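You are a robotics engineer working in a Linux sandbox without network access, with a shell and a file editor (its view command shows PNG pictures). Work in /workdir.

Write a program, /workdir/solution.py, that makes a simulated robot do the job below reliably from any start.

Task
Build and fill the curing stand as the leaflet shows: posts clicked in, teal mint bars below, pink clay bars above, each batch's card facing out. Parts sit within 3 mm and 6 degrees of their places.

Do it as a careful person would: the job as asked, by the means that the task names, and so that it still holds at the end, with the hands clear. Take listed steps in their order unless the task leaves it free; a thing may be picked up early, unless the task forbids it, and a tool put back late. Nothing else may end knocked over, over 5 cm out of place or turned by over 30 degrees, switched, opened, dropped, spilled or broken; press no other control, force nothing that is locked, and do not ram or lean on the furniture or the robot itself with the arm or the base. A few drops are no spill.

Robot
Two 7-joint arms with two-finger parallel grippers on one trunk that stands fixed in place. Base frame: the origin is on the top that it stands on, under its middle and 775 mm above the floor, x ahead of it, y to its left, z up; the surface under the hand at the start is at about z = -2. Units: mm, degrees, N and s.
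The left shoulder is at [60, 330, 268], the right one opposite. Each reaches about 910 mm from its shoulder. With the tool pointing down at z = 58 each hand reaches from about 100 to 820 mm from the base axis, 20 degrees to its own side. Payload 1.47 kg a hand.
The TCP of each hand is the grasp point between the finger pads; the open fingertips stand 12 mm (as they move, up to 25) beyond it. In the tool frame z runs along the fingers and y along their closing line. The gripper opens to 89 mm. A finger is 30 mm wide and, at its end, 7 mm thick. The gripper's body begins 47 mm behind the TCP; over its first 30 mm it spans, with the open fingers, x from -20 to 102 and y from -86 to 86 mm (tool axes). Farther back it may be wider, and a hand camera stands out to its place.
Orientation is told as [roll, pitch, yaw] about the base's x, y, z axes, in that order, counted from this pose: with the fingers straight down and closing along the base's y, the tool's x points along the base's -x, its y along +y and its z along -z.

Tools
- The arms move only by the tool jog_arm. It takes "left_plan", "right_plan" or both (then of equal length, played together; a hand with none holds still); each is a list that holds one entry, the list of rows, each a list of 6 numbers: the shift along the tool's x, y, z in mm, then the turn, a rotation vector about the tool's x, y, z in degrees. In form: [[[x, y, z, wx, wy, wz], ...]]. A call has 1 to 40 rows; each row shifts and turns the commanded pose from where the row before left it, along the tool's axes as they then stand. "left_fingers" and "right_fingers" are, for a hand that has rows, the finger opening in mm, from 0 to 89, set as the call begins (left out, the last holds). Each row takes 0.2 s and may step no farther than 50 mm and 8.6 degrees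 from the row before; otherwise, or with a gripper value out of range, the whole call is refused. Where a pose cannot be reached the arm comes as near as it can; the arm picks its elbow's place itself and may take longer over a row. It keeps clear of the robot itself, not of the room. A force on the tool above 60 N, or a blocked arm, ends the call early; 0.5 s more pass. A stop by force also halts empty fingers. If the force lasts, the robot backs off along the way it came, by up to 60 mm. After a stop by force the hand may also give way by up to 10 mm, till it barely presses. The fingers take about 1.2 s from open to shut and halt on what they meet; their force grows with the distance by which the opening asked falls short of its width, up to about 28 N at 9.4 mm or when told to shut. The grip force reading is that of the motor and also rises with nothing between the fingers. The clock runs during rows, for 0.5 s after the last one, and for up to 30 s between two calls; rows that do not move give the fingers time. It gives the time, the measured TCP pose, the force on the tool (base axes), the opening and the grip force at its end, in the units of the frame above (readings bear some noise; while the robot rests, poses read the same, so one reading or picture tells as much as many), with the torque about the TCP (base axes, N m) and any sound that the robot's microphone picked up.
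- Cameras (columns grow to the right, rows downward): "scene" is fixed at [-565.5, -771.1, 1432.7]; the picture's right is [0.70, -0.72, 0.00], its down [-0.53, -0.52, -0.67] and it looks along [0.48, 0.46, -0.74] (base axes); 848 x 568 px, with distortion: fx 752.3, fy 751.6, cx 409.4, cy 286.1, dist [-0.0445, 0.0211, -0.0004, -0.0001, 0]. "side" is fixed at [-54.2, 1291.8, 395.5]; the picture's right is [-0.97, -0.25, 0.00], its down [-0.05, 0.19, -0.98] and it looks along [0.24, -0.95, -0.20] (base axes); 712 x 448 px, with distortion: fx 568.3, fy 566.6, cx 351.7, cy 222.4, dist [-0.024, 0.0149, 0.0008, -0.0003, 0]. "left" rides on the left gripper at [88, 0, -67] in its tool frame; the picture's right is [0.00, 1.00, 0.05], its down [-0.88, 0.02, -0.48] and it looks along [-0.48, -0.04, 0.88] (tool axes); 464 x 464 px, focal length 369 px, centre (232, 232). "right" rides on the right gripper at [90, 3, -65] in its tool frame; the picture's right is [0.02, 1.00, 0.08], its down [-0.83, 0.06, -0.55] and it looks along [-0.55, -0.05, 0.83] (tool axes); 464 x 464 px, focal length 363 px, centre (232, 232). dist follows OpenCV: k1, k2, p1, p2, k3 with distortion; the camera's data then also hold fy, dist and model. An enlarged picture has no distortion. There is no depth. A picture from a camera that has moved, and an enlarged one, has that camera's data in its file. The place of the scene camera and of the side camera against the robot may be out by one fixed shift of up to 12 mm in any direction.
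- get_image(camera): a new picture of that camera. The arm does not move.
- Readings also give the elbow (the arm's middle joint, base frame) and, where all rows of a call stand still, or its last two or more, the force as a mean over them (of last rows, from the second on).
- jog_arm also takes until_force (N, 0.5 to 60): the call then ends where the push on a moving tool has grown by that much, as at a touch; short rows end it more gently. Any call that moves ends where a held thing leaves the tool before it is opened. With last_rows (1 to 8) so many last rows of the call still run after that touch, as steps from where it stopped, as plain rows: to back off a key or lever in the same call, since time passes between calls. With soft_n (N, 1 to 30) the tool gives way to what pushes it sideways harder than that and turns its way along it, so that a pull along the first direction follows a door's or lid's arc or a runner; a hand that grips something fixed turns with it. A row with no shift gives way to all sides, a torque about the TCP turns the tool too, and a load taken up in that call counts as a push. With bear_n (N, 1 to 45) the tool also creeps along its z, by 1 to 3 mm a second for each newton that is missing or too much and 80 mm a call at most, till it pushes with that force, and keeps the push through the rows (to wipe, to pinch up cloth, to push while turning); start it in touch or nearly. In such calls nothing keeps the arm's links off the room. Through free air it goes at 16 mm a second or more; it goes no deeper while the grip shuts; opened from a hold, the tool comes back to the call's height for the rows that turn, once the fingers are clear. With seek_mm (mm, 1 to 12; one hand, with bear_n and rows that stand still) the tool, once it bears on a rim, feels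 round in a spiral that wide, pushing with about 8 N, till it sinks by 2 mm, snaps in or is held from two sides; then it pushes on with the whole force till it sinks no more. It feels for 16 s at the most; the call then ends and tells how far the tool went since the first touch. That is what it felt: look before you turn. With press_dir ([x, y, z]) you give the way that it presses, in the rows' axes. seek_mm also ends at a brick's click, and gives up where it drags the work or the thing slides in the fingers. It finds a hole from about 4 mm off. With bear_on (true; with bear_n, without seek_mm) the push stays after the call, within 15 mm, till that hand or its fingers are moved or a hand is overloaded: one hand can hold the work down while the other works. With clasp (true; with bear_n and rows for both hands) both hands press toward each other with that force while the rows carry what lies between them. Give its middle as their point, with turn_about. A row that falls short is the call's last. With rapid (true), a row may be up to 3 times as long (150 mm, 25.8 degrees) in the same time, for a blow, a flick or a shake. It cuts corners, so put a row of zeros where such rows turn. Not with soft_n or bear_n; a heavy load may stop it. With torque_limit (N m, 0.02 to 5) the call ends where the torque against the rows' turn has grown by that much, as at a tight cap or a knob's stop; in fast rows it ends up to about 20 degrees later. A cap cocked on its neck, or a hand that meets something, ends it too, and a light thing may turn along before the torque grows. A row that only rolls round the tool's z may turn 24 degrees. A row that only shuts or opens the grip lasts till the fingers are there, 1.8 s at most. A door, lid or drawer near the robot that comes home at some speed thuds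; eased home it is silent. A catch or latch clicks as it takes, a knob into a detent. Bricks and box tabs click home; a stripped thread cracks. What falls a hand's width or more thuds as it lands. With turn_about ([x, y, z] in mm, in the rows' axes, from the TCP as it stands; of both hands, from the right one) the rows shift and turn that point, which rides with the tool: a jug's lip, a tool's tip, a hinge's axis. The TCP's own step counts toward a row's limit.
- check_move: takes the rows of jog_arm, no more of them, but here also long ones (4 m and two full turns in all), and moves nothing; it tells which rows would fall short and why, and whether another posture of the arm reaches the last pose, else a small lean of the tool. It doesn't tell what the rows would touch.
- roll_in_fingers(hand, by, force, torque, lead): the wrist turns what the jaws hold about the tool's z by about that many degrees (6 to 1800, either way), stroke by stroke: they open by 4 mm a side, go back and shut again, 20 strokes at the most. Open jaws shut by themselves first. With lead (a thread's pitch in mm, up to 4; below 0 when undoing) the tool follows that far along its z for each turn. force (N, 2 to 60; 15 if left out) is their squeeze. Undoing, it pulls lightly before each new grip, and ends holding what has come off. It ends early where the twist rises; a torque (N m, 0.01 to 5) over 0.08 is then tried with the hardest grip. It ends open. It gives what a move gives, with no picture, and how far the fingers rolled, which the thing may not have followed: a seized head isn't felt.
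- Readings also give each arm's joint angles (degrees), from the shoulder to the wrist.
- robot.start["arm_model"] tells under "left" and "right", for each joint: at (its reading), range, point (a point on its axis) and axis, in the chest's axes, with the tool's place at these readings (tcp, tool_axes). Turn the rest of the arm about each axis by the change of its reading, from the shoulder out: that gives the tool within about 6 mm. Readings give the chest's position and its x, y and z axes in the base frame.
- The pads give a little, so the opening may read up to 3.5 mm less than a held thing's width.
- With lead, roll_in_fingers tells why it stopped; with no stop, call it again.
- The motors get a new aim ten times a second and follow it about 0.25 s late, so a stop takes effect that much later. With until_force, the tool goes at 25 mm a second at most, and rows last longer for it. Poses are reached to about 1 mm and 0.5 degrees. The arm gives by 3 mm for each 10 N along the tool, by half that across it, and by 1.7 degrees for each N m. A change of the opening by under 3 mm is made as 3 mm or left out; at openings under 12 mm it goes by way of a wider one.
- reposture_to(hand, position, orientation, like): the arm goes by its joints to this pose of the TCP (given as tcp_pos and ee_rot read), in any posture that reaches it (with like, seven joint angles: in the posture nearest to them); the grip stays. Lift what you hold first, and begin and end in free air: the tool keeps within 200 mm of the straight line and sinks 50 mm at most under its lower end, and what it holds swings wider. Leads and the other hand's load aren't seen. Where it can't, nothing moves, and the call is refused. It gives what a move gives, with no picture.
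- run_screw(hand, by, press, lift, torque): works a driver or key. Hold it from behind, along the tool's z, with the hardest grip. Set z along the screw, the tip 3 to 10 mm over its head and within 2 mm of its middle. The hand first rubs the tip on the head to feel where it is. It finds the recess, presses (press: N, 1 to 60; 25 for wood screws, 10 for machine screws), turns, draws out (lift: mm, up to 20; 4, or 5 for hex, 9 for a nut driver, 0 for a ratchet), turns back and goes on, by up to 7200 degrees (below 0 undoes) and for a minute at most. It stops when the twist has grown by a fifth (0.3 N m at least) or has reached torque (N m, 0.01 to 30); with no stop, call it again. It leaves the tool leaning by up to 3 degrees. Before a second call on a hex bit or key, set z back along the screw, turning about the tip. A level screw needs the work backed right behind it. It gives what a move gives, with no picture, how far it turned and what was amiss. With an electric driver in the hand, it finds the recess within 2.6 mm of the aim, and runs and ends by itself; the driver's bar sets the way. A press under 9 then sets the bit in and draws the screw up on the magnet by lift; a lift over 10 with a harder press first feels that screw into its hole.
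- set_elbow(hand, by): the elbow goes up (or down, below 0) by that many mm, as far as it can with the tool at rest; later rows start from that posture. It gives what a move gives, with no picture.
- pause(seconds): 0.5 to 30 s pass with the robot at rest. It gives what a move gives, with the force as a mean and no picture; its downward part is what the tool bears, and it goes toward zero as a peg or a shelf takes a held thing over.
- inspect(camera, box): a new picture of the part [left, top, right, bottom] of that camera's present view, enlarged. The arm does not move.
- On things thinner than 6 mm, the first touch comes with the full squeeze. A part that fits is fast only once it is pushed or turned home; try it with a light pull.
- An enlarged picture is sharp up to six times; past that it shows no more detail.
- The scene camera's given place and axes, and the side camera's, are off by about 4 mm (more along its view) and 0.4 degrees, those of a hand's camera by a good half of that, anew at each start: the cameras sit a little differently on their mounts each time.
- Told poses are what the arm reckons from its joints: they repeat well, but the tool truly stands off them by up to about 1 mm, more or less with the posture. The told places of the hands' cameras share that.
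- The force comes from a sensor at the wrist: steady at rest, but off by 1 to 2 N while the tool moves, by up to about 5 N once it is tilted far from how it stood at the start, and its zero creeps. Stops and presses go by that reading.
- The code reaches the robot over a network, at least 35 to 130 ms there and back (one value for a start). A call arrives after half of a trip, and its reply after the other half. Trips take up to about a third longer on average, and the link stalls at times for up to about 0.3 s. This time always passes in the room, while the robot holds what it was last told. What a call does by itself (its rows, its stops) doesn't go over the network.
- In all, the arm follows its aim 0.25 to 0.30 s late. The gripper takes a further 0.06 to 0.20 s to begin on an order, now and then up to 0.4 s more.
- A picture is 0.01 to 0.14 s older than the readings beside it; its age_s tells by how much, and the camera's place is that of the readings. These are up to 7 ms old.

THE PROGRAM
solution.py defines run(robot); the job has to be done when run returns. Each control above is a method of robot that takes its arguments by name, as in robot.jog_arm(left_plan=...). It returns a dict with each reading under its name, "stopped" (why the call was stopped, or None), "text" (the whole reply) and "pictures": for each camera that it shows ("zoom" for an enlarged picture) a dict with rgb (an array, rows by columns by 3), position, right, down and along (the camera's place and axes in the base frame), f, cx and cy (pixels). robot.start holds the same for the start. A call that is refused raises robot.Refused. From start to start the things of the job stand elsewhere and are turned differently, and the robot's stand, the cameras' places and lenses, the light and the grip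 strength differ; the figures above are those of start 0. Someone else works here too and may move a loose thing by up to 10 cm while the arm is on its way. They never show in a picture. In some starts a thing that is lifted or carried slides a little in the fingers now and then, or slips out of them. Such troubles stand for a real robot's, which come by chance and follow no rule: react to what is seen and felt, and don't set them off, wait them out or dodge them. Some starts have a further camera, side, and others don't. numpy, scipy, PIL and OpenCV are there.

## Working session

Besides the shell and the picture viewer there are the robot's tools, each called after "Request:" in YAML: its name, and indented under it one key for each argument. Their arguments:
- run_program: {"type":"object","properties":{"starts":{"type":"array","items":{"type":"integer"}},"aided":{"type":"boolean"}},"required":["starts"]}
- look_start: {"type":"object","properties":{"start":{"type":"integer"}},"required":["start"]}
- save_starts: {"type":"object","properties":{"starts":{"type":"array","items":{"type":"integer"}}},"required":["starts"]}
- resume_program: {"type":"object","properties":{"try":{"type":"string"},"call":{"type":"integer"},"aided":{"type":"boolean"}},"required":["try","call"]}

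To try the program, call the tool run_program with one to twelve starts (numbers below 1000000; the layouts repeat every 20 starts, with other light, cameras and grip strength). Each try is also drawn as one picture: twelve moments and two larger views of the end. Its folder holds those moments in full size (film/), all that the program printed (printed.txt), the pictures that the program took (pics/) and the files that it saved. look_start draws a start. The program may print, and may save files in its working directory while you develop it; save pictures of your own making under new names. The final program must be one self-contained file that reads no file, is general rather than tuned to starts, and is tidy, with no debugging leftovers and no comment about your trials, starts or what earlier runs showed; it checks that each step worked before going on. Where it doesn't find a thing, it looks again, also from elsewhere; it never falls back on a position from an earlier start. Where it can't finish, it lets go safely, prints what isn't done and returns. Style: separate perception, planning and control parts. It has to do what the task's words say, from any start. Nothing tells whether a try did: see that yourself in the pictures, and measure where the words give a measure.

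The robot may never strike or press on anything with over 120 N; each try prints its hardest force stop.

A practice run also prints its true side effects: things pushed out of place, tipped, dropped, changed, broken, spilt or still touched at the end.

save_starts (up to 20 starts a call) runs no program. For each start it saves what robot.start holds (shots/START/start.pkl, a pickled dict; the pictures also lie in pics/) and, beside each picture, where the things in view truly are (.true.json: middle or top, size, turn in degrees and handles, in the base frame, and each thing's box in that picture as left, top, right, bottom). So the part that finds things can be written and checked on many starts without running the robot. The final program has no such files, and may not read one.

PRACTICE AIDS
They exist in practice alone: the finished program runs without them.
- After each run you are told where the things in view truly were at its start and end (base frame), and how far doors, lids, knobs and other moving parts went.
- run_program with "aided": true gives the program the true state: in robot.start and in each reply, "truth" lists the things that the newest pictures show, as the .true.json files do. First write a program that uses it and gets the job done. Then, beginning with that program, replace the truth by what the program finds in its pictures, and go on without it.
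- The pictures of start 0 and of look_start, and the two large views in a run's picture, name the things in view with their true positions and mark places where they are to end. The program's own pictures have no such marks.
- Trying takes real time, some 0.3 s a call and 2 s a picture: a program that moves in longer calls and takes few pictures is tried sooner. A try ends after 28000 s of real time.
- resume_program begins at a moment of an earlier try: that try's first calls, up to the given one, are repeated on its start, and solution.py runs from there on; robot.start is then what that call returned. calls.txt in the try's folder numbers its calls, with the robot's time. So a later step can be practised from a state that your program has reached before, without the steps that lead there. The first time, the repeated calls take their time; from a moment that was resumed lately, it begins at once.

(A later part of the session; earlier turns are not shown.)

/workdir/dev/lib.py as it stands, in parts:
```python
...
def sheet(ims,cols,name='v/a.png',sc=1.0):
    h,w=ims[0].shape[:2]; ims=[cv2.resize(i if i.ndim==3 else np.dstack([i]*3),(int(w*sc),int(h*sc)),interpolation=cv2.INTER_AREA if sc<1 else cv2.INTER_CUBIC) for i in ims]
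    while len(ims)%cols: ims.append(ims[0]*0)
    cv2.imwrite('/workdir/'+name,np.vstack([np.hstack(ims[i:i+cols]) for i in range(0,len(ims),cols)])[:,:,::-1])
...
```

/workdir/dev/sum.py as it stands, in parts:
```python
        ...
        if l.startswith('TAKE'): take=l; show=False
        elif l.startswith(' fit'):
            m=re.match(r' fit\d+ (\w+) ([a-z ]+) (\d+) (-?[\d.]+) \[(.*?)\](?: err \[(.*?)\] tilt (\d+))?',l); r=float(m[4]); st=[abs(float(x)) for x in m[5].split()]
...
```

Request:
run_program:
  starts: [43,47,49,50,52,53,58,59]
  aided: true

```text
start 43: the program ran to its end; ended at 1489 s after 862 calls; force stops 0; side effects: none; picture: runs/038_start43/film.png
truly, at the start (base frame, mm): upper shelf middle [181.0, -232.0, 1.0], turned -80.0 degrees; mint soap bar middle [202.0, -451.0, 18.0], turned 29.0 degrees; mint soap bar middle [313.0, -145.0, 18.0], turned -96.0 degrees; mint soap bar middle [387.0, -590.0, 18.0], turned -156.0 degrees; mint soap bar middle [339.0, -305.0, 18.0], turned 117.0 degrees; mint soap bar middle [491.0, 268.0, 18.0], turned -74.0 degrees; mint soap bar middle [451.0, 44.0, 18.0], turned -77.0 degrees; mint card middle [444.0, 220.0, 15.0], turned -85.0 degrees; clay soap bar middle [386.0, 135.0, 18.0], turned 27.0 degrees; clay soap bar middle [601.0, -656.0, 18.0], turned 108.0 degrees; clay soap bar middle [331.0, -636.0, 18.0], turned 2.0 degrees; clay soap bar middle [347.0, 1.0, 18.0], turned -49.0 degrees; clay soap bar middle [213.0, 89.0, 18.0], turned 87.0 degrees; clay soap bar middle [305.0, -476.0, 18.0], turned -10.0 degrees; clay card middle [519.0, -571.0, 15.0], turned -85.0 degrees; shelf post middle [503.0, 72.0, 54.0], turned -85.0 degrees
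truly, at the end (base frame, mm): upper shelf middle [465.0, -178.0, 114.0], turned -85.0 degrees; mint soap bar middle [478.0, -239.0, 44.0], turned 95.0 degrees; mint soap bar middle [470.0, -155.0, 44.0], turned 96.0 degrees; mint soap bar middle [475.0, -198.0, 44.0], turned -84.0 degrees; mint soap bar middle [482.0, -281.0, 44.0], turned 95.0 degrees; mint soap bar middle [462.0, -73.0, 44.0], turned -84.0 degrees; mint soap bar middle [465.0, -114.0, 44.0], turned 95.0 degrees; mint card middle [424.0, -181.0, 29.0], turned -84.0 degrees; clay soap bar middle [463.0, -73.0, 143.0], turned -85.0 degrees; clay soap bar middle [483.0, -282.0, 143.0], turned -85.0 degrees; clay soap bar middle [471.0, -156.0, 143.0], turned 95.0 degrees; clay soap bar middle [479.0, -239.0, 143.0], turned 95.0 degrees; clay soap bar middle [467.0, -114.0, 143.0], turned 96.0 degrees; clay soap bar middle [475.0, -198.0, 143.0], turned 95.0 degrees; clay card middle [425.0, -181.0, 129.0], turned -84.0 degrees; shelf post middle [457.0, -322.0, 64.0], turned 152.0 degrees

start 47: the program ran to its end; ended at 1298 s after 753 calls; force stops 0; side effects: none; picture: runs/038_start47/film.png
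truly, at the start (base frame, mm): upper shelf middle [214.0, 93.0, 7.0], turned 3.0 degrees; mint soap bar middle [351.0, -109.0, 24.0], turned 98.0 degrees; mint soap bar middle [428.0, 342.0, 24.0], turned -109.0 degrees; mint soap bar middle [300.0, 452.0, 24.0], turned -6.0 degrees; mint soap bar middle [430.0, 438.0, 24.0], turned 34.0 degrees; mint soap bar middle [341.0, -381.0, 24.0], turned -40.0 degrees; mint soap bar middle [400.0, -236.0, 24.0], turned 34.0 degrees; mint card middle [509.0, 473.0, 21.0], turned -89.0 degrees; clay soap bar middle [301.0, -268.0, 24.0], turned -141.0 degrees; clay soap bar middle [305.0, 278.0, 24.0], turned 115.0 degrees; clay soap bar middle [719.0, 372.0, 24.0], turned -113.0 degrees; clay soap bar middle [510.0, -516.0, 24.0], turned -151.0 degrees; clay soap bar middle [604.0, -426.0, 24.0], turned 107.0 degrees; clay soap bar middle [413.0, 279.0, 24.0], turned -150.0 degrees; clay card middle [519.0, -391.0, 21.0], turned -89.0 degrees; shelf post middle [559.0, 309.0, 60.0], turned -89.0 degrees
truly, at the end (base frame, mm): upper shelf middle [496.0, 42.0, 121.0], turned -89.0 degrees; mint soap bar middle [503.0, -24.0, 50.0], turned -89.0 degrees; mint soap bar middle [501.0, 151.0, 50.0], turned -89.0 degrees; mint soap bar middle [503.0, 64.0, 50.0], turned 91.0 degrees; mint soap bar middle [502.0, 108.0, 50.0], turned 91.0 degrees; mint soap bar middle [504.0, 18.0, 50.0], turned 91.0 degrees; mint soap bar middle [503.0, -68.0, 50.0], turned 91.0 degrees; mint card middle [453.0, 40.0, 35.0], turned -89.0 degrees; clay soap bar middle [503.0, 107.0, 150.0], turned 91.0 degrees; clay soap bar middle [504.0, 64.0, 150.0], turned -90.0 degrees; clay soap bar middle [505.0, 19.0, 150.0], turned 91.0 degrees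; clay soap bar middle [504.0, -68.0, 150.0], turned 91.0 degrees; clay soap bar middle [504.0, -24.0, 150.0], turned 91.0 degrees; clay soap bar middle [502.0, 151.0, 150.0], turned 91.0 degrees; clay card middle [453.0, 41.0, 136.0], turned -89.0 degrees; shelf post middle [531.0, 192.0, 70.0], turned 62.0 degrees

start 49: the program ran to its end; ended at 793 s after 462 calls; force stops 0; side effects: cs shelf is still touched; picture: runs/038_start49/film.png
truly, at the start (base frame, mm): upper shelf middle [210.0, -151.0, 4.0], turned 81.0 degrees; mint soap bar middle [417.0, -14.0, 22.0], turned 1.0 degrees; mint soap bar middle [450.0, 397.0, 22.0], turned 141.0 degrees; mint soap bar middle [154.0, -457.0, 22.0], turned 104.0 degrees; mint soap bar middle [622.0, -295.0, 22.0], turned -1.0 degrees; mint soap bar middle [152.0, 195.0, 22.0], turned 44.0 degrees; mint soap bar middle [409.0, 87.0, 22.0], turned 105.0 degrees; mint card middle [491.0, 301.0, 19.0], turned -85.0 degrees; clay soap bar middle [426.0, -672.0, 22.0], turned -102.0 degrees; clay soap bar middle [469.0, -512.0, 22.0], turned -144.0 degrees; clay soap bar middle [455.0, -418.0, 22.0], turned -55.0 degrees; clay soap bar middle [353.0, -208.0, 22.0], turned 25.0 degrees; clay soap bar middle [673.0, -432.0, 22.0], turned -171.0 degrees; clay soap bar middle [266.0, 202.0, 22.0], turned 79.0 degrees; clay card middle [563.0, -555.0, 19.0], turned -85.0 degrees; shelf post middle [553.0, 140.0, 60.0], turned -85.0 degrees
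truly, at the end (base frame, mm): upper shelf middle [510.0, -129.0, 164.0], turned -86.0 degrees; mint soap bar middle [526.0, -243.0, 49.0], turned 95.0 degrees; mint soap bar middle [507.0, -13.0, 49.0], turned -85.0 degrees; mint soap bar middle [515.0, -105.0, 49.0], turned 95.0 degrees; mint soap bar middle [511.0, -59.0, 49.0], turned -85.0 degrees; mint soap bar middle [519.0, -152.0, 49.0], turned -85.0 degrees; mint soap bar middle [523.0, -198.0, 49.0], turned -85.0 degrees; mint card middle [464.0, -132.0, 34.0], turned -85.0 degrees; clay soap bar middle [426.0, -672.0, 22.0], turned -102.0 degrees; clay soap bar middle [469.0, -512.0, 22.0], turned -144.0 degrees; clay soap bar middle [455.0, -418.0, 22.0], turned -55.0 degrees; clay soap bar middle [353.0, -208.0, 22.0], turned 25.0 degrees; clay soap bar middle [673.0, -432.0, 22.0], turned -171.0 degrees; clay soap bar middle [266.0, 202.0, 22.0], turned 79.0 degrees; clay card middle [563.0, -555.0, 19.0], turned -85.0 degrees; shelf post middle [535.0, 31.0, 70.0], turned 38.0 degrees

start 50: the program ran to its end; ended at 1546 s after 905 calls; force stops 0; side effects: none; picture: runs/038_start50/film.png
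truly, at the start (base frame, mm): upper shelf middle [182.0, -74.0, 10.0], turned -71.0 degrees; mint soap bar middle [529.0, -258.0, 28.0], turned 23.0 degrees; mint soap bar middle [221.0, -307.0, 28.0], turned 84.0 degrees; mint soap bar middle [436.0, -366.0, 28.0], turned 161.0 degrees; mint soap bar middle [378.0, -203.0, 28.0], turned -1.0 degrees; mint soap bar middle [204.0, 317.0, 28.0], turned 76.0 degrees; mint soap bar middle [340.0, 58.0, 28.0], turned -151.0 degrees; mint card middle [467.0, 434.0, 25.0], turned -84.0 degrees; clay soap bar middle [708.0, 373.0, 28.0], turned 29.0 degrees; clay soap bar middle [381.0, -48.0, 28.0], turned 19.0 degrees; clay soap bar middle [552.0, -193.0, 28.0], turned 85.0 degrees; clay soap bar middle [319.0, 251.0, 28.0], turned 25.0 degrees; clay soap bar middle [402.0, 444.0, 28.0], turned -158.0 degrees; clay soap bar middle [42.0, 170.0, 28.0], turned 159.0 degrees; clay card middle [556.0, -420.0, 25.0], turned -84.0 degrees; shelf post middle [535.0, 275.0, 66.0], turned -84.0 degrees
truly, at the end (base frame, mm): upper shelf middle [493.0, 5.0, 130.0], turned -84.0 degrees; mint soap bar middle [493.0, 74.0, 55.0], turned 96.0 degrees; mint soap bar middle [489.0, 120.0, 55.0], turned -84.0 degrees; mint soap bar middle [512.0, -107.0, 55.0], turned 96.0 degrees; mint soap bar middle [508.0, -63.0, 55.0], turned -84.0 degrees; mint soap bar middle [499.0, 29.0, 55.0], turned -85.0 degrees; mint soap bar middle [503.0, -17.0, 55.0], turned -84.0 degrees; mint card middle [448.0, 1.0, 40.0], turned -84.0 degrees; clay soap bar middle [494.0, 75.0, 160.0], turned 96.0 degrees; clay soap bar middle [499.0, 28.0, 160.0], turned -84.0 degrees; clay soap bar middle [504.0, -17.0, 160.0], turned 96.0 degrees; clay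 soap bar middle [488.0, 119.0, 160.0], turned 96.0 degrees; clay soap bar middle [508.0, -62.0, 160.0], turned 96.0 degrees; clay soap bar middle [513.0, -108.0, 160.0], turned -84.0 degrees; clay card middle [449.0, 0.0, 145.0], turned -84.0 degrees; shelf post middle [453.0, 157.0, 76.0], turned -15.0 degrees

start 52: the program ran to its end; ended at 1135 s after 671 calls; force stops 0; side effects: none; picture: runs/038_start52/film.png
truly, at the start (base frame, mm): upper shelf middle [278.0, -58.0, 4.0], turned -95.0 degrees; mint soap bar middle [605.0, -393.0, 21.0], turned -13.0 degrees; mint soap bar middle [619.0, 281.0, 21.0], turned -110.0 degrees; mint soap bar middle [155.0, -56.0, 21.0], turned 77.0 degrees; mint soap bar middle [407.0, 414.0, 21.0], turned -179.0 degrees; mint soap bar middle [287.0, 285.0, 21.0], turned 73.0 degrees; mint soap bar middle [387.0, 293.0, 21.0], turned -94.0 degrees; mint card middle [489.0, 310.0, 18.0], turned -97.0 degrees; clay soap bar middle [649.0, -281.0, 21.0], turned -109.0 degrees; clay soap bar middle [425.0, 181.0, 21.0], turned 121.0 degrees; clay soap bar middle [346.0, -142.0, 21.0], turned -7.0 degrees; clay soap bar middle [365.0, 203.0, 21.0], turned 166.0 degrees; clay soap bar middle [242.0, -397.0, 21.0], turned 46.0 degrees; clay soap bar middle [421.0, -532.0, 21.0], turned 43.0 degrees; clay card middle [401.0, -456.0, 18.0], turned -97.0 degrees; shelf post middle [514.0, 158.0, 57.0], turned -97.0 degrees
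truly, at the end (base frame, mm): upper shelf middle [429.0, -71.0, 118.0], turned -97.0 degrees; mint soap bar middle [434.0, -93.0, 47.0], turned -96.0 degrees; mint soap bar middle [428.0, -133.0, 47.0], turned 84.0 degrees; mint soap bar middle [447.0, 31.0, 47.0], turned -96.0 degrees; mint soap bar middle [438.0, -51.0, 47.0], turned 83.0 degrees; mint soap bar middle [424.0, -175.0, 47.0], turned 84.0 degrees; mint soap bar middle [443.0, -11.0, 47.0], turned -96.0 degrees; mint card middle [388.0, -67.0, 32.0], turned -97.0 degrees; clay soap bar middle [439.0, -50.0, 147.0], turned -96.0 degrees; clay soap bar middle [443.0, -9.0, 147.0], turned -97.0 degrees; clay soap bar middle [429.0, -133.0, 147.0], turned 84.0 degrees; clay soap bar middle [448.0, 30.0, 147.0], turned -97.0 degrees; clay soap bar middle [425.0, -174.0, 147.0], turned -96.0 degrees; clay soap bar middle [435.0, -92.0, 147.0], turned 84.0 degrees; clay card middle [391.0, -67.0, 132.0], turned -97.0 degrees; shelf post middle [479.0, 64.0, 67.0], turned -161.0 degrees

start 53: the program ran to its end; ended at 1023 s after 630 calls; force stops 0; side effects: none; picture: runs/038_start53/film.png
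truly, at the start (base frame, mm): upper shelf middle [377.0, -203.0, 7.0], turned -40.0 degrees; mint soap bar middle [72.0, -146.0, 26.0], turned -133.0 degrees; mint soap bar middle [541.0, -357.0, 26.0], turned 174.0 degrees; mint soap bar middle [104.0, 73.0, 26.0], turned 91.0 degrees; mint soap bar middle [221.0, -24.0, 26.0], turned -103.0 degrees; mint soap bar middle [349.0, -489.0, 26.0], turned 167.0 degrees; mint soap bar middle [163.0, 110.0, 26.0], turned -110.0 degrees; mint card middle [201.0, 272.0, 23.0], turned -47.0 degrees; clay soap bar middle [313.0, -387.0, 26.0], turned -48.0 degrees; clay soap bar middle [45.0, 154.0, 26.0], turned -175.0 degrees; clay soap bar middle [651.0, -274.0, 26.0], turned 74.0 degrees; clay soap bar middle [672.0, -408.0, 26.0], turned 72.0 degrees; clay soap bar middle [737.0, -128.0, 26.0], turned -155.0 degrees; clay soap bar middle [327.0, 412.0, 26.0], turned 1.0 degrees; clay card middle [729.0, -290.0, 23.0], turned -47.0 degrees; shelf post middle [340.0, 197.0, 66.0], turned -47.0 degrees
truly, at the end (base frame, mm): upper shelf middle [451.0, -21.0, 134.0], turned -47.0 degrees; mint soap bar middle [531.0, -94.0, 55.0], turned 134.0 degrees; mint soap bar middle [472.0, -33.0, 55.0], turned -47.0 degrees; mint soap bar middle [501.0, -64.0, 55.0], turned -47.0 degrees; mint soap bar middle [384.0, 61.0, 55.0], turned 133.0 degrees; mint soap bar middle [413.0, 30.0, 55.0], turned 134.0 degrees; mint soap bar middle [443.0, -1.0, 55.0], turned 133.0 degrees; mint card middle [421.0, -51.0, 39.0], turned -47.0 degrees; clay soap bar middle [472.0, -31.0, 167.0], turned 133.0 degrees; clay soap bar middle [443.0, 0.0, 167.0], turned -47.0 degrees; clay soap bar middle [530.0, -94.0, 167.0], turned 133.0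 degrees; clay soap bar middle [414.0, 30.0, 167.0], turned -47.0 degrees; clay soap bar middle [501.0, -63.0, 167.0], turned -47.0 degrees; clay soap bar middle [384.0, 61.0, 167.0], turned -47.0 degrees; clay card middle [421.0, -50.0, 151.0], turned -47.0 degrees; shelf post middle [379.0, 109.0, 78.0], turned -67.0 degrees

start 58: the program ran to its end; ended at 1078 s after 653 calls; force stops 0; side effects: none; picture: runs/038_start58/film.png
truly, at the start (base frame, mm): upper shelf middle [294.0, -121.0, 9.0], turned -86.0 degrees; mint soap bar middle [368.0, 311.0, 26.0], turned 48.0 degrees; mint soap bar middle [291.0, -492.0, 26.0], turned 65.0 degrees; mint soap bar middle [166.0, -98.0, 26.0], turned 9.0 degrees; mint soap bar middle [261.0, 345.0, 26.0], turned -82.0 degrees; mint soap bar middle [147.0, 264.0, 26.0], turned 105.0 degrees; mint soap bar middle [219.0, 231.0, 26.0], turned -72.0 degrees; mint card middle [461.0, 349.0, 23.0], turned -84.0 degrees; clay soap bar middle [457.0, -443.0, 26.0], turned -90.0 degrees; clay soap bar middle [374.0, 77.0, 26.0], turned -127.0 degrees; clay soap bar middle [600.0, 328.0, 26.0], turned 137.0 degrees; clay soap bar middle [407.0, -231.0, 26.0], turned -50.0 degrees; clay soap bar middle [752.0, -278.0, 26.0], turned 45.0 degrees; clay soap bar middle [384.0, -425.0, 26.0], turned 156.0 degrees; clay card middle [551.0, -477.0, 23.0], turned -84.0 degrees; shelf post middle [530.0, 196.0, 63.0], turned -84.0 degrees
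truly, at the end (base frame, mm): upper shelf middle [487.0, -66.0, 125.0], turned -84.0 degrees; mint soap bar middle [488.0, 0.0, 52.0], turned 96.0 degrees; mint soap bar middle [506.0, -174.0, 52.0], turned 96.0 degrees; mint soap bar middle [482.0, 44.0, 52.0], turned 96.0 degrees; mint soap bar middle [498.0, -87.0, 52.0], turned 96.0 degrees; mint soap bar middle [491.0, -44.0, 52.0], turned -84.0 degrees; mint soap bar middle [502.0, -131.0, 52.0], turned 96.0 degrees; mint card middle [444.0, -70.0, 38.0], turned -84.0 degrees; clay soap bar middle [502.0, -131.0, 155.0], turned -84.0 degrees; clay soap bar middle [498.0, -87.0, 155.0], turned -84.0 degrees; clay soap bar middle [483.0, 45.0, 155.0], turned -84.0 degrees; clay soap bar middle [493.0, -42.0, 155.0], turned -84.0 degrees; clay soap bar middle [487.0, 1.0, 155.0], turned -84.0 degrees; clay soap bar middle [507.0, -174.0, 155.0], turned -84.0 degrees; clay card middle [444.0, -70.0, 140.0], turned -84.0 degrees; shelf post middle [448.0, 81.0, 73.0], turned -95.0 degrees

start 59: the program ran to its end; ended at 1376 s after 818 calls; force stops 0; side effects: none; picture: runs/038_start59/film.png
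truly, at the start (base frame, mm): upper shelf middle [331.0, -219.0, 4.0], turned -90.0 degrees; mint soap bar middle [656.0, -701.0, 23.0], turned 24.0 degrees; mint soap bar middle [169.0, -82.0, 23.0], turned 49.0 degrees; mint soap bar middle [441.0, -516.0, 23.0], turned 63.0 degrees; mint soap bar middle [410.0, -161.0, 23.0], turned -3.0 degrees; mint soap bar middle [719.0, -472.0, 23.0], turned 136.0 degrees; mint soap bar middle [169.0, 19.0, 23.0], turned -14.0 degrees; mint card middle [466.0, 212.0, 20.0], turned -84.0 degrees; clay soap bar middle [431.0, 14.0, 23.0], turned 159.0 degrees; clay soap bar middle [342.0, 249.0, 23.0], turned -84.0 degrees; clay soap bar middle [201.0, -153.0, 23.0], turned 105.0 degrees; clay soap bar middle [370.0, -623.0, 23.0], turned -70.0 degrees; clay soap bar middle [204.0, 252.0, 23.0], turned 72.0 degrees; clay soap bar middle [387.0, -434.0, 23.0], turned -80.0 degrees; clay card middle [554.0, -608.0, 20.0], turned -84.0 degrees; shelf post middle [531.0, 60.0, 62.0], turned -84.0 degrees
truly, at the end (base frame, mm): upper shelf middle [491.0, -200.0, 128.0], turned -84.0 degrees; mint soap bar middle [493.0, -135.0, 51.0], turned 96.0 degrees; mint soap bar middle [488.0, -92.0, 51.0], turned 96.0 degrees; mint soap bar middle [511.0, -308.0, 51.0], turned -84.0 degrees; mint soap bar middle [501.0, -221.0, 51.0], turned -84.0 degrees; mint soap bar middle [498.0, -178.0, 51.0], turned -85.0 degrees; mint soap bar middle [506.0, -263.0, 51.0], turned -84.0 degrees; mint card middle [450.0, -205.0, 35.0], turned -84.0 degrees; clay soap bar middle [497.0, -177.0, 159.0], turned 95.0 degrees; clay soap bar middle [489.0, -91.0, 159.0], turned 96.0 degrees; clay soap bar middle [492.0, -133.0, 159.0], turned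 96.0 degrees; clay soap bar middle [506.0, -264.0, 159.0], turned 96.0 degrees; clay soap bar middle [510.0, -307.0, 159.0], turned 96.0 degrees; clay soap bar middle [502.0, -221.0, 159.0], turned 96.0 degrees; clay card middle [450.0, -203.0, 143.0], turned -84.0 degrees; shelf post middle [513.0, -49.0, 72.0], turned 76.0 degrees
```

```bash
cd /workdir && python3 dev/sum.py 038 | grep -v "^TILTS\|False missing" | cut -c1-140; grep -o "card', [0-9]*" runs/038*/printed.txt | cut -d' ' -f2 | tr '\n' ' '; tail -40 runs/038_start49/printed.txt | cut -c1-170
```

```text
== 038_start43
 searched 19 None True missing {'clay card': 1}
TAKE mint card right [444. 220. -4.] w2 slant 0 cost 4.1 call 239
X DROP mint card h 59 250
 TROUBLE 255 the mint card slipped out of the fingers
TAKE mint card right [446. 220. -4.] w2 slant 6 cost 4.4 call 273
 OFF seat_card 301 [-0.3 0.8 -5. -0.1 0. 0.1] [ 24.3 0. -1.1 147.7 -3. 29.1 -69.5] [-0.7 -3.7 12.5]
 seat False [ 4.4 -1.2 -9.1 -0.2 -0.1 -0. ] F [1.6 0.2 0.6]
TAKE post right [ 555. -486. 94.] w15 slant 0 cost 0.5 call 356
X DROP post h 37 364
 TROUBLE 369 the post slipped out of the fingers
TAKE clay bar right [213. 88. 18.] w67 slant 0 cost 0.1 call 540
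 !! reposture_to 551 stopped (right hand): the held thing left the tool ['heard: thud']
 OFF carry_out 552 [ 0.6 -2.3 3.1 0.2 -0.6 0.2] [ 48. -17.6 4.3 128.5 0.3 68.4 -37.3] [-0.7 0.4 0.4]
 TROUBLE 552 the clay bar slipped out of the fingers
TAKE clay bar right [262. -1. 2.] w67 slant 20 cost 13.9 call 621
 REFUSED reposture_to 631 it found no way there; nothing moved
TAKE clay card right [ 519. -571. -6.] w2 slant 1 cost 3.5 call 659
X DROP clay card h 66 670
 TROUBLE 675 the clay card slipped out of the fingers
DRAW clay card right [ 541.5 -565.9 -1.3] > [ 566.5 -609.2 -8.2] turn -0 slant 0 call 689 t 1127.2
 fit112 draw clay card 1 0.03 [ 4.9 0. -2. 0. -3.7 0. ] err [ 21.4 -40.2 -7.2] tilt 111
DRAW clay card right [ 542.9 -573.8 -0.6] > [ 567.9 -617.1 -8.2] turn -0 slant 0 call 713 t 1178.7
 fit115 draw clay card 1 0.13 [ -0.1 0.1 -18.9 -0. -0.5 -0. ] err [ 3.3 -36.2 -7.3] tilt 110
 fit118 draw clay card 1 0.27 [-0.2 0.1 -6.1 -0. -0.7 0. ] err [ 3.6 -34.4 -0.3] tilt 90
 fit121 draw clay card 1 0.96 [ -1.9 0.1 -10.6 -0. 0. -0. ] err [-0.7 -0.4 -0.3] tilt 90
 fit123 draw clay card 1 0.96 [-11.6 -0. -1.4 -0. 28.4 0. ] err [-0.4 0.1 0.8] tilt 90
 fit125 draw clay card 1 0.96 [-13.1 0.4 3.5 -0. 25.2 -0. ] err [-0.6 -0.2 0.4] tilt 90
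 fit129 draw clay card 1 0.93 [ 7.1 -0.3 -0.5 -0. 0.4 -0. ] err [-0.2 -0.1 1.1] tilt 90
TAKE clay card right [ 607. -778. -8.] w2 slant 58 cost 17.8 call 805
 fit131 put clay card 1 0.80 [ 5.2 0. 5.2 0.1 -7.1 -0.2] err [-0. -1.4 4.5] tilt 9
 fit132 put clay card 1 0.81 [ 0.8 -0. 0.3 -0. -0.9 -0. ] err [-0.3 -2. 4.5] tilt 2
 seat True [ 0.5 0.7 -5.7 -0.1 0.1 -0. ] F [-0.9 0.2 0.7]
The stand is built and filled.
END t 1489.1 real 1417 cpu 152
== 038_start47
TAKE mint bar right [ 399. -233. 24.] w25 slant 0 cost 0.5 call 89
 fit4 leave mint bar 1 0.95 [-0.7 -0.5 0.3 0. -0. -0.1] err [1.4 0.8 2.3] tilt 0
TAKE mint card left [510. 473. 1.] w2 slant 0 cost 4.0 call 213
 fit29 straighten mint card 1 0.85 [2.4 0. 1.1 0.2 0.1 0.1] err [-0.1 -0. 3.6] tilt 0
TAKE post left [548. 360. 102.] w16 slant 0 cost 0.3 call 260
X DROP post h 32 268
 TROUBLE 273 the post slipped out of the fingers
TAKE post right [ 566. -293. 100.] w16 slant 0 cost 1.0 call 351
 rack [ 2.5 -0. -0.1 -0. -0. -0.2] 0.76
TAKE upper shelf right [215. 101. 2.] w24 slant 0 cost 1.3 call 430
X DROP upper shelf h 49 440
 TROUBLE 445 the upper shelf slipped out of the fingers
TAKE clay bar left [302. 279. 25.] w25 slant 10 cost 2.2 call 516
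X DROP clay bar h 60 524
 TROUBLE 529 the clay bar slipped out of the fingers
TAKE clay bar left [307. 280. 23.] w25 slant 10 cost 2.1 call 545
 fit74 leave clay bar 1 0.75 [ 2. 1.4 1.5 0.1 0. -0. ] err [-0. 0.5 2.5] tilt 0
TAKE clay bar left [720. 374. 24.] w25 slant 20 cost 7.7 call 605
 TROUBLE 612 there is no room for that grip on the clay bar
TAKE clay card right [ 519. -390. 1.] w2 slant 0 cost 4.2 call 654
X DROP clay card h 48 666
 TROUBLE 671 the clay card slipped out of the fingers
The stand is built and filled.
TAKE clay card right [ 518. -387. 1.] w2 slant 3 cost 3.9 call 687
END t 1298.0 real 1280 cpu 95
== 038_start49
TAKE mint bar right [ 154. -457. 21.] w73 slant 20 cost 10.0 call 186
 REFUSED reposture_to 195 it found no way there; nothing moved
TAKE mint card left [490. 301. -3.] w2 slant 0 cost 4.4 call 204
 fit25 leave mint card 1 0.77 [-1.6 0.8 -0.4 4.8 -0. -0.1] err [ 0. 2.1 -1.1] tilt 4
TAKE post left [544. 186. 103.] w17 slant 0 cost 0.8 call 257
X DROP post h 86 263
 !! jog_arm 265 None ['heard: thud']
 TROUBLE 268 the post slipped out of the fingers
TAKE upper shelf left [ 201. -149. -8.] w25 slant 0 cost 3.2 call 389
 fit57 put upper shelf 1 0.70 [ 1.7 -0.1 -0.4 0.2 -12.1 -0.2] err [ 0.5 -0.3 -0.6] tilt 12
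TAKE upper shelf left [196. -52. -7.] w25 slant 0 cost 2.0 call 419
X DROP upper shelf h 57 427
 TROUBLE 432 the upper shelf slipped out of the fingers
TAKE upper shelf left [199. -52. -7.] w25 slant 0 cost 2.1 call 448
Traceback (most recent call last):
 File "solution.py", line 2874, in run
 try: g.get('experiment', _run)(robot)
 ~~~~~~~~~~~~~~~~~~~~~~~~~^^^^^^^
 File "solution.py", line 2900, in experiment
 _run(robot)
 ~~~~^^^^^^^
 File "solution.py", line 2730, in run
 job.work()
 ~~~~~~~~^^
 File "solution.py", line 2642, in work
 self.step(troubles)
 ~~~~~~~~~^^^^^^^^^^
 File "solution.py", line 2836, in h
 r = f(self, *a, **k)
 File "solution.py", line 2667, in step
 Transfer(self.pilot, move).carry_out(needed)
 ~~~~~~~~~~~~~~~~~~~~~~~~~~~~~~~~~~~~^^^^^^^^
 File "solution.py", line 2489, in carry_out
 placing = first(map(self.put, itertools.chain([self.picking.seats], self.planner.free_seats(thing), [[former]])))
 File "solution.py", line 1664, in first
 return next(filter(None, results), None)
 File "solution.py", line 2569, in put
 if self.check_hold(view):
 ~~~~~~~~~~~~~~~^^^^^^
 File "solution.py", line 2551, in check_hold
 held = inverse(view.tool) @ fit_in_hand(self.thing.at(view.tool @ self.held), view, self.scene.screens(), pads).pose
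 ~~~~~~~~~~~^^^^^^^^^^^^^^^^^^^^^^^^^^^^^^^^^^^^^^^^^^^^^^^^^^^^^^^^^^^^^^^^^^^^^^^^
 File "solution.py", line 2794, in fit_in_hand
 f = fih(thing, view, screens, pads)
 File "solution.py", line 986, in fit_in_hand
 attempts += [attempt(thing, step, SLID, (10.0, 5.0, 3.0, 1.5), 0.15) for step in FAR_SLIDES]
 ~~~~~~~^^^^^^^^^^^^^^^^^^^^^^^^^^^^^^^^^^^^^^^^^^^^^^^^
 File "solution.py", line 974, in attempt
1 0 0 1 0 0 2 0 0 3 1 3 0 3 1 0     ~~~~~~~~~~~~~~~~~~~~~~~~~~~~~~~~~~~~^^^^^^^^
  File "solution.py", line 2489, in carry_out
    placing = first(map(self.put, itertools.chain([self.picking.seats], self.planner.free_seats(thing), [[former]])))
  File "solution.py", line 1664, in first
    return next(filter(None, results), None)
  File "solution.py", line 2569, in put
    if self.check_hold(view):
       ~~~~~~~~~~~~~~~^^^^^^
  File "solution.py", line 2551, in check_hold
    held = inverse(view.tool) @ fit_in_hand(self.thing.at(view.tool @ self.held), view, self.scene.screens(), pads).pose
                                ~~~~~~~~~~~^^^^^^^^^^^^^^^^^^^^^^^^^^^^^^^^^^^^^^^^^^^^^^^^^^^^^^^^^^^^^^^^^^^^^^^^
  File "solution.py", line 2794, in fit_in_hand
    f = fih(thing, view, screens, pads)
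  File "solution.py", line 986, in fit_in_hand
    attempts += [attempt(thing, step, SLID, (10.0, 5.0, 3.0, 1.5), 0.15) for step in FAR_SLIDES]
                 ~~~~~~~^^^^^^^^^^^^^^^^^^^^^^^^^^^^^^^^^^^^^^^^^^^^^^^^
  File "solution.py", line 974, in attempt
    fitted = fit(start.at(pads @ nudge(step) @ inverse(pads) @ start.pose), [view], spread, pads, reaches, screens)
  File "solution.py", line 2828, in fit
    f = ft(thing, views, spread, *a, **k)
  File "solution.py", line 939, in fit
    matches = [match for match in (Matches(view, thing, reach, screens) for view in views) if len(match.points)]
                                  ^^^^^^^^^^^^^^^^^^^^^^^^^^^^^^^^^^^^^^^^^^^^^^^^^^^^^^^^
  File "solution.py", line 939, in <genexpr>
    matches = [match for match in (Matches(view, thing, reach, screens) for view in views) if len(match.points)]
                                   ~~~~~~~^^^^^^^^^^^^^^^^^^^^^^^^^^^^^
  File "solution.py", line 856, in __init__
    edges = thing.shape.edges(apply(inverse(thing.pose), view.eye))
  File "solution.py", line 551, in edges
    frame = [Edges.of_box(box, eye, spacing=9.0) for box in self.rails + self.boxes[3:]]
             ~~~~~~~~~~~~^^^^^^^^^^^^^^^^^^^^^^^
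  File "solution.py", line 324, in of_box
    return cls.join(pieces)
           ~~~~~~~~^^^^^^^^
  File "solution.py", line 291, in join
    return cls(*(np.concatenate(column) for column in zip(*(vars(piece).values() for piece in pieces))))
TypeError: Edges.__init__() missing 3 required positional arguments: 'points', 'tangents', and 'outward'
TILTS [('upper shelf', 13), ('mint soap bar', 0), ('mint card', 0), ('clay soap bar', 0), ('clay card', 0), ('shelf post', 0)]
END t 792.5 real 826 cpu 70
                                                                                                                                                                          Traceback (most recent call last):
  File "/workdir/dev/sum.py", line 10, in <module>
    m=re.match(r' fit\d+ (\w+) ([a-z ]+) (\d+) (-?[\d.]+) \[(.*?)\](?: err \[(.*?)\] tilt (\d+))?',l); r=float(m[4]); st=[abs(float(x)) for x in m[5].split()]
                                                                                                               ~^^^
TypeError: 'NoneType' object is not subscriptable
```

```bash
cd /workdir && sed -i "s/elif l.startswith(' fit'):/elif re.match(r' fit\\\\d',l):/" dev/sum.py && python3 dev/sum.py 038_start5 | grep -v "^TILTS\|False missing\|slipped out" | cut -c1-140; cat dev/showlog.py; python3 dev/showlog.py 038_start49 395 408 | cut -c1-220;  python3 dev/showlog.py 038_start49 454 463 | cut -c1-220
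```

```text
== 038_start50
TAKE mint bar right [ 378. -204. 28.] w73 slant 0 cost 0.5 call 106
 !! jog_arm 115 stopped in row 8 (right hand): the held thing left the tool []
TAKE mint bar right [341. 58. 28.] w73 slant 0 cost 0.8 call 149
X DROP mint bar h 86 157
TAKE mint card left [468. 434. 3.] w2 slant 2 cost 3.9 call 253
X DROP mint card h 22 265
DRAW mint card left [490.9 437.2 9.2] > [515.9 480.5 0. ] turn 0 slant 0 call 286 t 461.2
 fit41 draw mint card 1 0.41 [ 0.1 0.1 -15.6 0. 0.1 -0. ] err [-3.3 20.2 -0.1] tilt 90
DRAW mint card left [504.3 458.6 1.6] > [504.3 558.6 0. ] turn 0 slant 0 call 311 t 513.8
 fit46 draw mint card 1 0.96 [ 2. -1. -8.9 0.1 0. -0. ] err [-0.2 0.2 1. ] tilt 90
DRAW mint card left [495.8 556.2 1. ] > [331.6 600.2 0. ] turn 0 slant 0 call 320 t 549.8
 fit48 draw mint card 1 0.36 [ 3. -0.3 -3.2 0. -11.7 -0. ] err [-7.9 24.7 0.3] tilt 90
TAKE mint card left [284. 654. 1.] w2 slant 58 cost 15.0 call 354
 fit54 put mint card 1 0.29 [ 2.6 0.2 2. 0.1 -1.2 0. ] err [0.2 1.9 1.1] tilt 8
 seat True [ 3.5 -0.6 -5.7 -0.1 -0.4 0.1] F [ 1.4 -2.6 0.2]
TAKE post left [538. 320. 109.] w17 slant 0 cost 0.3 call 395
X DROP post h 55 403
TAKE post left [538. 321. 108.] w17 slant 0 cost 0.7 call 442
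 !! reposture_to 452 stopped (left hand): the held thing left the tool ['heard: thud']
TAKE post right [355. 248. 7.] w17 slant 0 cost 5.9 call 516
 close post 0.46 needed 0.67 LOW
TAKE upper shelf right [190. -71. -1.] w25 slant 0 cost 1.7 call 603
X DROP upper shelf h 63 616
TAKE clay bar left [402. 444. 28.] w73 slant 0 cost 0.8 call 661
 !! jog_arm 671 stopped in row 8 (left hand): the held thing left the tool []
TAKE clay bar left [284. 159. 28.] w73 slant 0 cost 1.5 call 812
 seat False [ 0.6 0.3 -7.7 -0. -0.1 -0.3] F [ 0.2 -0.1 0.7]
The stand is built and filled.
TAKE clay card right [ 556. -421. 4.] w2 slant 0 cost 4.5 call 844
END t 1546.3 real 1427 cpu 155
== 038_start52
TAKE mint bar right [155. -57. 20.] w23 slant 0 cost 0.5 call 93
X DROP mint bar h 93 101
 !! jog_arm 103 None ['heard: thud']
TAKE post left [522. 223. 97.] w15 slant 0 cost 0.2 call 272
X DROP post h 66 280
TAKE upper shelf right [286. -58. -8.] w37 slant 0 cost 2.9 call 419
X DROP upper shelf h 28 427
TAKE clay bar left [425. 181. 21.] w65 slant 0 cost 0.3 call 506
 fit80 put clay bar 1 0.87 [ 1.2 -0. -5.5 0. 0.4 0.1] err [-0.6 -1.6 2.1] tilt 0
 seat False [ 1.2 -0.9 -7.9 0. -0.1 -0. ] F [0. 0.3 1.2]
 fit81 put clay bar 1 0.87 [ 0.2 0. -5.8 -0. 1. 0.1] err [-0.8 -2.8 2. ] tilt 0
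TAKE clay bar left [ 348. -142. 20.] w65 slant 20 cost 4.1 call 535
 !! jog_arm 545 stopped in row 7 (left hand): the held thing left the tool []
The stand is built and filled.
TAKE clay card right [ 402. -457. -4.] w2 slant 1 cost 3.4 call 620
END t 1135.3 real 1125 cpu 76
== 038_start53
TAKE mint card left [200. 272. 0.] w2 slant 20 cost 16.4 call 203
X DROP mint card h 57 215
TAKE post left [340. 197. 110.] w15 slant 0 cost 0.8 call 280
 ROUTE r032 4 [-107.1 -14.4 1.8 107.1 0.5 87.3 -0.2] [ 25.5 -30.5 0. 149.3 -0.2 61.2 -6.8]
TAKE post right [ 663. -146. 112.] w15 slant 0 cost 1.9 call 330
X DROP post h 85 341
TAKE clay bar right [ 673. -407. 26.] w68 slant 0 cost 1.2 call 471
X DROP clay bar h 63 479
The stand is built and filled.
TAKE clay card right [ 730. -290. 1.] w2 slant 0 cost 4.4 call 573
END t 1022.8 real 1033 cpu 77
== 038_start58
TAKE mint bar left [165. -98. 26.] w70 slant 0 cost 0.9 call 114
X DROP mint bar h 82 124
TAKE mint bar right [147. 264. 26.] w70 slant 30 cost 11.8 call 212
 rack [ 2.1 -0.4 0.1 0. -0. -0.2] 0.84
TAKE post left [515. 247. 104.] w16 slant 0 cost 0.6 call 297
X DROP post h 53 305
TAKE clay bar right [ 384. -425. 26.] w70 slant 0 cost 0.3 call 443
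X DROP clay bar h 29 451
TAKE clay card right [ 551. -477. 2.] w2 slant 0 cost 3.5 call 591
 fit92 leave clay card 1 0.90 [-4.4 0. -1.7 1.4 3. 0.6] err [-0.3 1.6 -2.5] tilt 3
The stand is built and filled.
END t 1078.1 real 1110 cpu 83
== 038_start59
TAKE mint bar right [169. 19. 22.] w69 slant 0 cost 0.1 call 111
X DROP mint bar h 45 119
TAKE mint card right [466. 212. -3.] w2 slant 3 cost 4.7 call 233
X DROP mint card h 82 244
DRAW mint card left [486.4 213.9 2.9] > [511.4 257.2 -5.8] turn -0 slant 0 call 267 t 419.3
 fit34 draw mint card 1 0.02 [ 3.9 -0. -0.5 -0. -0.7 -0. ] err [27.5 40.8 -9.8] tilt 116
DRAW mint card left [486.2 214.8 3.3] > [511.2 258.1 -5.8] turn -0 slant 0 call 289 t 466.3
 fit39 draw mint card 1 0.23 [ 4.6 -0. 5.7 0. -11.7 0. ] err [-10.7 34.1 0.2] tilt 90
 fit47 draw mint card 1 0.82 [15.5 0.5 -4.1 0. -5.7 0. ] err [0.3 0.3 0.7] tilt 90
TAKE mint card left [625. 455. -6.] w2 slant 58 cost 16.9 call 345
 fit51 put mint card 1 0.29 [ 3.5 0. 2.6 0. -1.7 0. ] err [0.2 0.7 0.7] tilt 9
 seat True [ 2.8 -1. -4.3 -0.2 -0.1 0.1] F [ 0.7 -3.9 0.3]
TAKE post left [524. 128. 105.] w16 slant 0 cost 0.8 call 385
 fit54 approach post 1 0.89 [-0.4 -5.3 0.3 0. -0. 0.8]
TAKE post left [533. 54. 105.] w16 slant 0 cost 1.4 call 411
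 fit56 approach post 1 0.79 [ 1.1 5.6 -1.1 0. -0.2 8.2]
TAKE post right [ 585. -445. 106.] w16 slant 0 cost 1.1 call 437
X DROP post h 66 446
TAKE upper shelf right [ 338. -218. -7.] w24 slant 0 cost 2.1 call 532
 fit86 put upper shelf 1 0.87 [-0.2 0.2 -5.7 0.4 0.3 0.1] err [0. 1. 0.1] tilt 0
TAKE clay bar right [ 371. -623. 23.] w69 slant 0 cost 0.2 call 551
 !! reposture_to 559 stopped (right hand): the held thing left the tool ['heard: thud']
 OFF carry_out 560 [11.6 7.8 2.3 -0.1 0.1 1.5] [ 1.4 -5.1 -13.8 119.4 -1.2 65.2 65.4] [ 0. -0.2 -0.5]
TAKE clay bar right [204. 252. 23.] w25 slant 10 cost 4.2 call 657
 fit107 put clay bar 1 0.88 [ 0.1 -2.2 -4.1 0.3 -0.1 -0.1] err [1.9 1.1 4. ] tilt 1
 seat False [-0.8 0.3 -3.5 0.2 0.2 -0.2] F [ 1.6 0.4 -0.1]
 fit108 put clay bar 1 0.89 [ 0. 0.3 -0.6 0.3 0. -0.1] err [1.3 0.5 2.8] tilt 0
 seat True [-0.2 0.4 -3.2 0.2 0.3 -0.2] F [2.8 0.5 0. ]
TAKE clay bar right [288. -96. 23.] w69 slant 0 cost 0.0 call 713
X DROP clay bar h 79 721
The stand is built and filled.
TAKE clay card right [ 554. -607. -3.] w2 slant 1 cost 4.2 call 760
END t 1375.4 real 1348 cpu 128
import pickle,sys,numpy as np
np.set_printoptions(precision=1,suppress=True,linewidth=200)
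L=pickle.load(open('/workdir/runs/%s/log.pkl'%sys.argv[1],'rb')); a,b=int(sys.argv[2]),int(sys.argv[3])
for c,n,k,r in L:
    if a<=c<=b:
        if isinstance(r,str): print(c,n,'REF',r[:80]); continue
        h=k.get('hand') or k.get('camera') or ('left' if 'left_plan' in k else 'right')
        if n in('get_image','inspect','check_move'): print(c,n); continue
        rows=np.array(k.get(h+'_plan',[[[0]*6]])[0])
        print(c,n[:3],h[0],len(rows),rows.sum(0),{x:y for x,y in k.items() if 'plan' not in x and x not in('position','orientation','like','hand')},'->',np.array(r[h+'_tcp_pos']),np.array(r[h+'_ee_rot']),'F',np.array(r[h+'_force']),'w',r[h+'_width'],(r['stopped'] or '')[:int(sys.argv[4]) if sys.argv[4:] else 30])
395 rep l 1 [0 0 0 0 0 0] {} -> [ 168.7 -144.2  115.3] [ -0.1   0.3 -99.4] F [-0.2 -0.2  0.1] w 0.0 
396 jog l 2 [0. 0. 0. 0. 0. 0.] {'left_fingers': 37.182504673334435} -> [ 170.7 -144.1  115.5] [ -0.2   0.1 -99.4] F [0.  0.1 0.1] w 36.8 
397 get_image
398 jog l 19 [ 0.9  0.3 94.2 -0.   0.   0. ] {'until_force': 6} -> [ 170.  -144.5   20.8] [ -0.2   0.2 -99.4] F [ 0.1 -0.2 -0.4] w 36.8 
399 get_image
400 jog l 7 [  0.1   0.  -95.    0.    0.    0. ] {} -> [ 170.  -143.8  116.1] [ -0.2   0.1 -99.4] F [ 0.   0.5 -0.2] w 36.8 
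401 get_image
402 jog l 19 [-0.2  0.4 94.7  0.   0.  -0. ] {'until_force': 6} -> [ 169.9 -144.3   21.2] [ -0.2   0.2 -99.4] F [ 0.3  0.3 -0.2] w 36.8 
403 jog l 2 [0. 0. 0. 0. 0. 0.] {'left_fingers': 0.0} -> [ 169.9 -144.4   21.4] [ -0.2   0.1 -99.4] F [ 0.2  0.  -0.3] w 25.2 
404 jog l 8 [  0.1  -0.  -95.    0.    0.    0. ] {} -> [ 170.4 -144.1  116.4] [ -0.2   0.7 -99.1] F [ 0.6 -0.7 -4. ] w 25.2 
405 rep l 1 [0 0 0 0 0 0] {} -> [167.9 142.4 428.1] [ -0.1  -0.2 178.3] F [ 0.  -0.5 -2. ] w 25.2 
406 rep l 1 [0 0 0 0 0 0] {} -> [ 548.1 -124.2  235.2] [-0.1  0.2 94.9] F [ 0.  -0.4 -1.4] w 25.2 
407 jog l 4 [ 0. -0. 40. -0. -0.  0.] {} -> [ 548.  -123.6  195.7] [ 0.1 -0.3 94.9] F [ 0.   0.2 -0.7] w 25.2 
408 get_image
454 jog l 20 [ 0.3  0.  95.4 -0.  -0.   0.1] {'until_force': 6} -> [215.4 -79.5  20.5] [  -0.3    0.1 -147.8] F [ 0.3 -0.2 -0.6] w 37.2 
455 get_image
456 jog l 2 [0. 0. 0. 0. 0. 0.] {'left_fingers': 0.0} -> [215.3 -79.4  20.6] [  -0.2    0.1 -147.8] F [ 0.1  0.2 -0.2] w 25.2 
457 jog l 8 [ -0.1   0.  -95.    0.    0.    0. ] {} -> [216.  -79.5 116.3] [  -0.2    0.1 -147.8] F [ 0.  -0.2 -1.9] w 27.6 
458 rep l 1 [0 0 0 0 0 0] {} -> [ 548.1 -126.3  234.5] [  0.    0.2 -85.2] F [ 0.3 -0.2 -1.5] w 27.6 
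459 jog l 4 [-0.1  0.  40.   0.   0.  -0. ] {} -> [ 548.7 -126.2  195.6] [  0.    0.2 -85.3] F [ 0.1 -0.3 -1.7] w 27.6 
460 get_image
461 get_image
```

```bash
cd /workdir && ls runs/038_start49/pics | tail -50 | tr '\n' ' '; cat > /tmp/d.py <<'E'
exec(open('/workdir/dev/lib.py').read())
fs=sorted(glob.glob('/workdir/runs/038_start49/f0*.jpg'))[-7:]; print(fs)
ims=[cv2.imread(f)[:,:,::-1] for f in fs]
ps=sorted(glob.glob('/workdir/runs/038_start49/pics/*left.png'))[-1:]; print(ps)
ims+=[cv2.imread(f)[:,:,::-1] for f in ps]
sheet(ims,4,sc=0.85)
E
python3 /tmp/d.py
```

```text
380_right.json 380_right.png 386_right.json 386_right.png 396_right.json 396_right.png 398_right.json 398_right.png 404_right.json 404_right.png 423_right.json 423_right.png 427_right.json 427_right.png 431_right.json 431_right.png 435_right.json 435_right.png 444_left.json 444_left.png 446_left.json 446_left.png 448_left.json 448_left.png 455_left.json 455_left.png 460_left.json 460_left.png 467_left.json 467_left.png 472_left.json 472_left.png 474_left.json 474_left.png 484_left.json 484_left.png 488_left.json 488_left.png 493_left.json 493_left.png 497_left.json 497_left.png 502_left.json 502_left.png 504_left.json 504_left.png 509_left.json 509_left.png 510_scene.json 510_scene.png ['/workdir/runs/038_start49/f055.jpg', '/workdir/runs/038_start49/f056.jpg', '/workdir/runs/038_start49/f057.jpg', '/workdir/runs/038_start49/f058.jpg', '/workdir/runs/038_start49/f059.jpg', '/workdir/runs/038_start49/f060.jpg', '/workdir/runs/038_start49/f063.jpg']
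['/workdir/runs/038_start49/pics/509_left.png']
```

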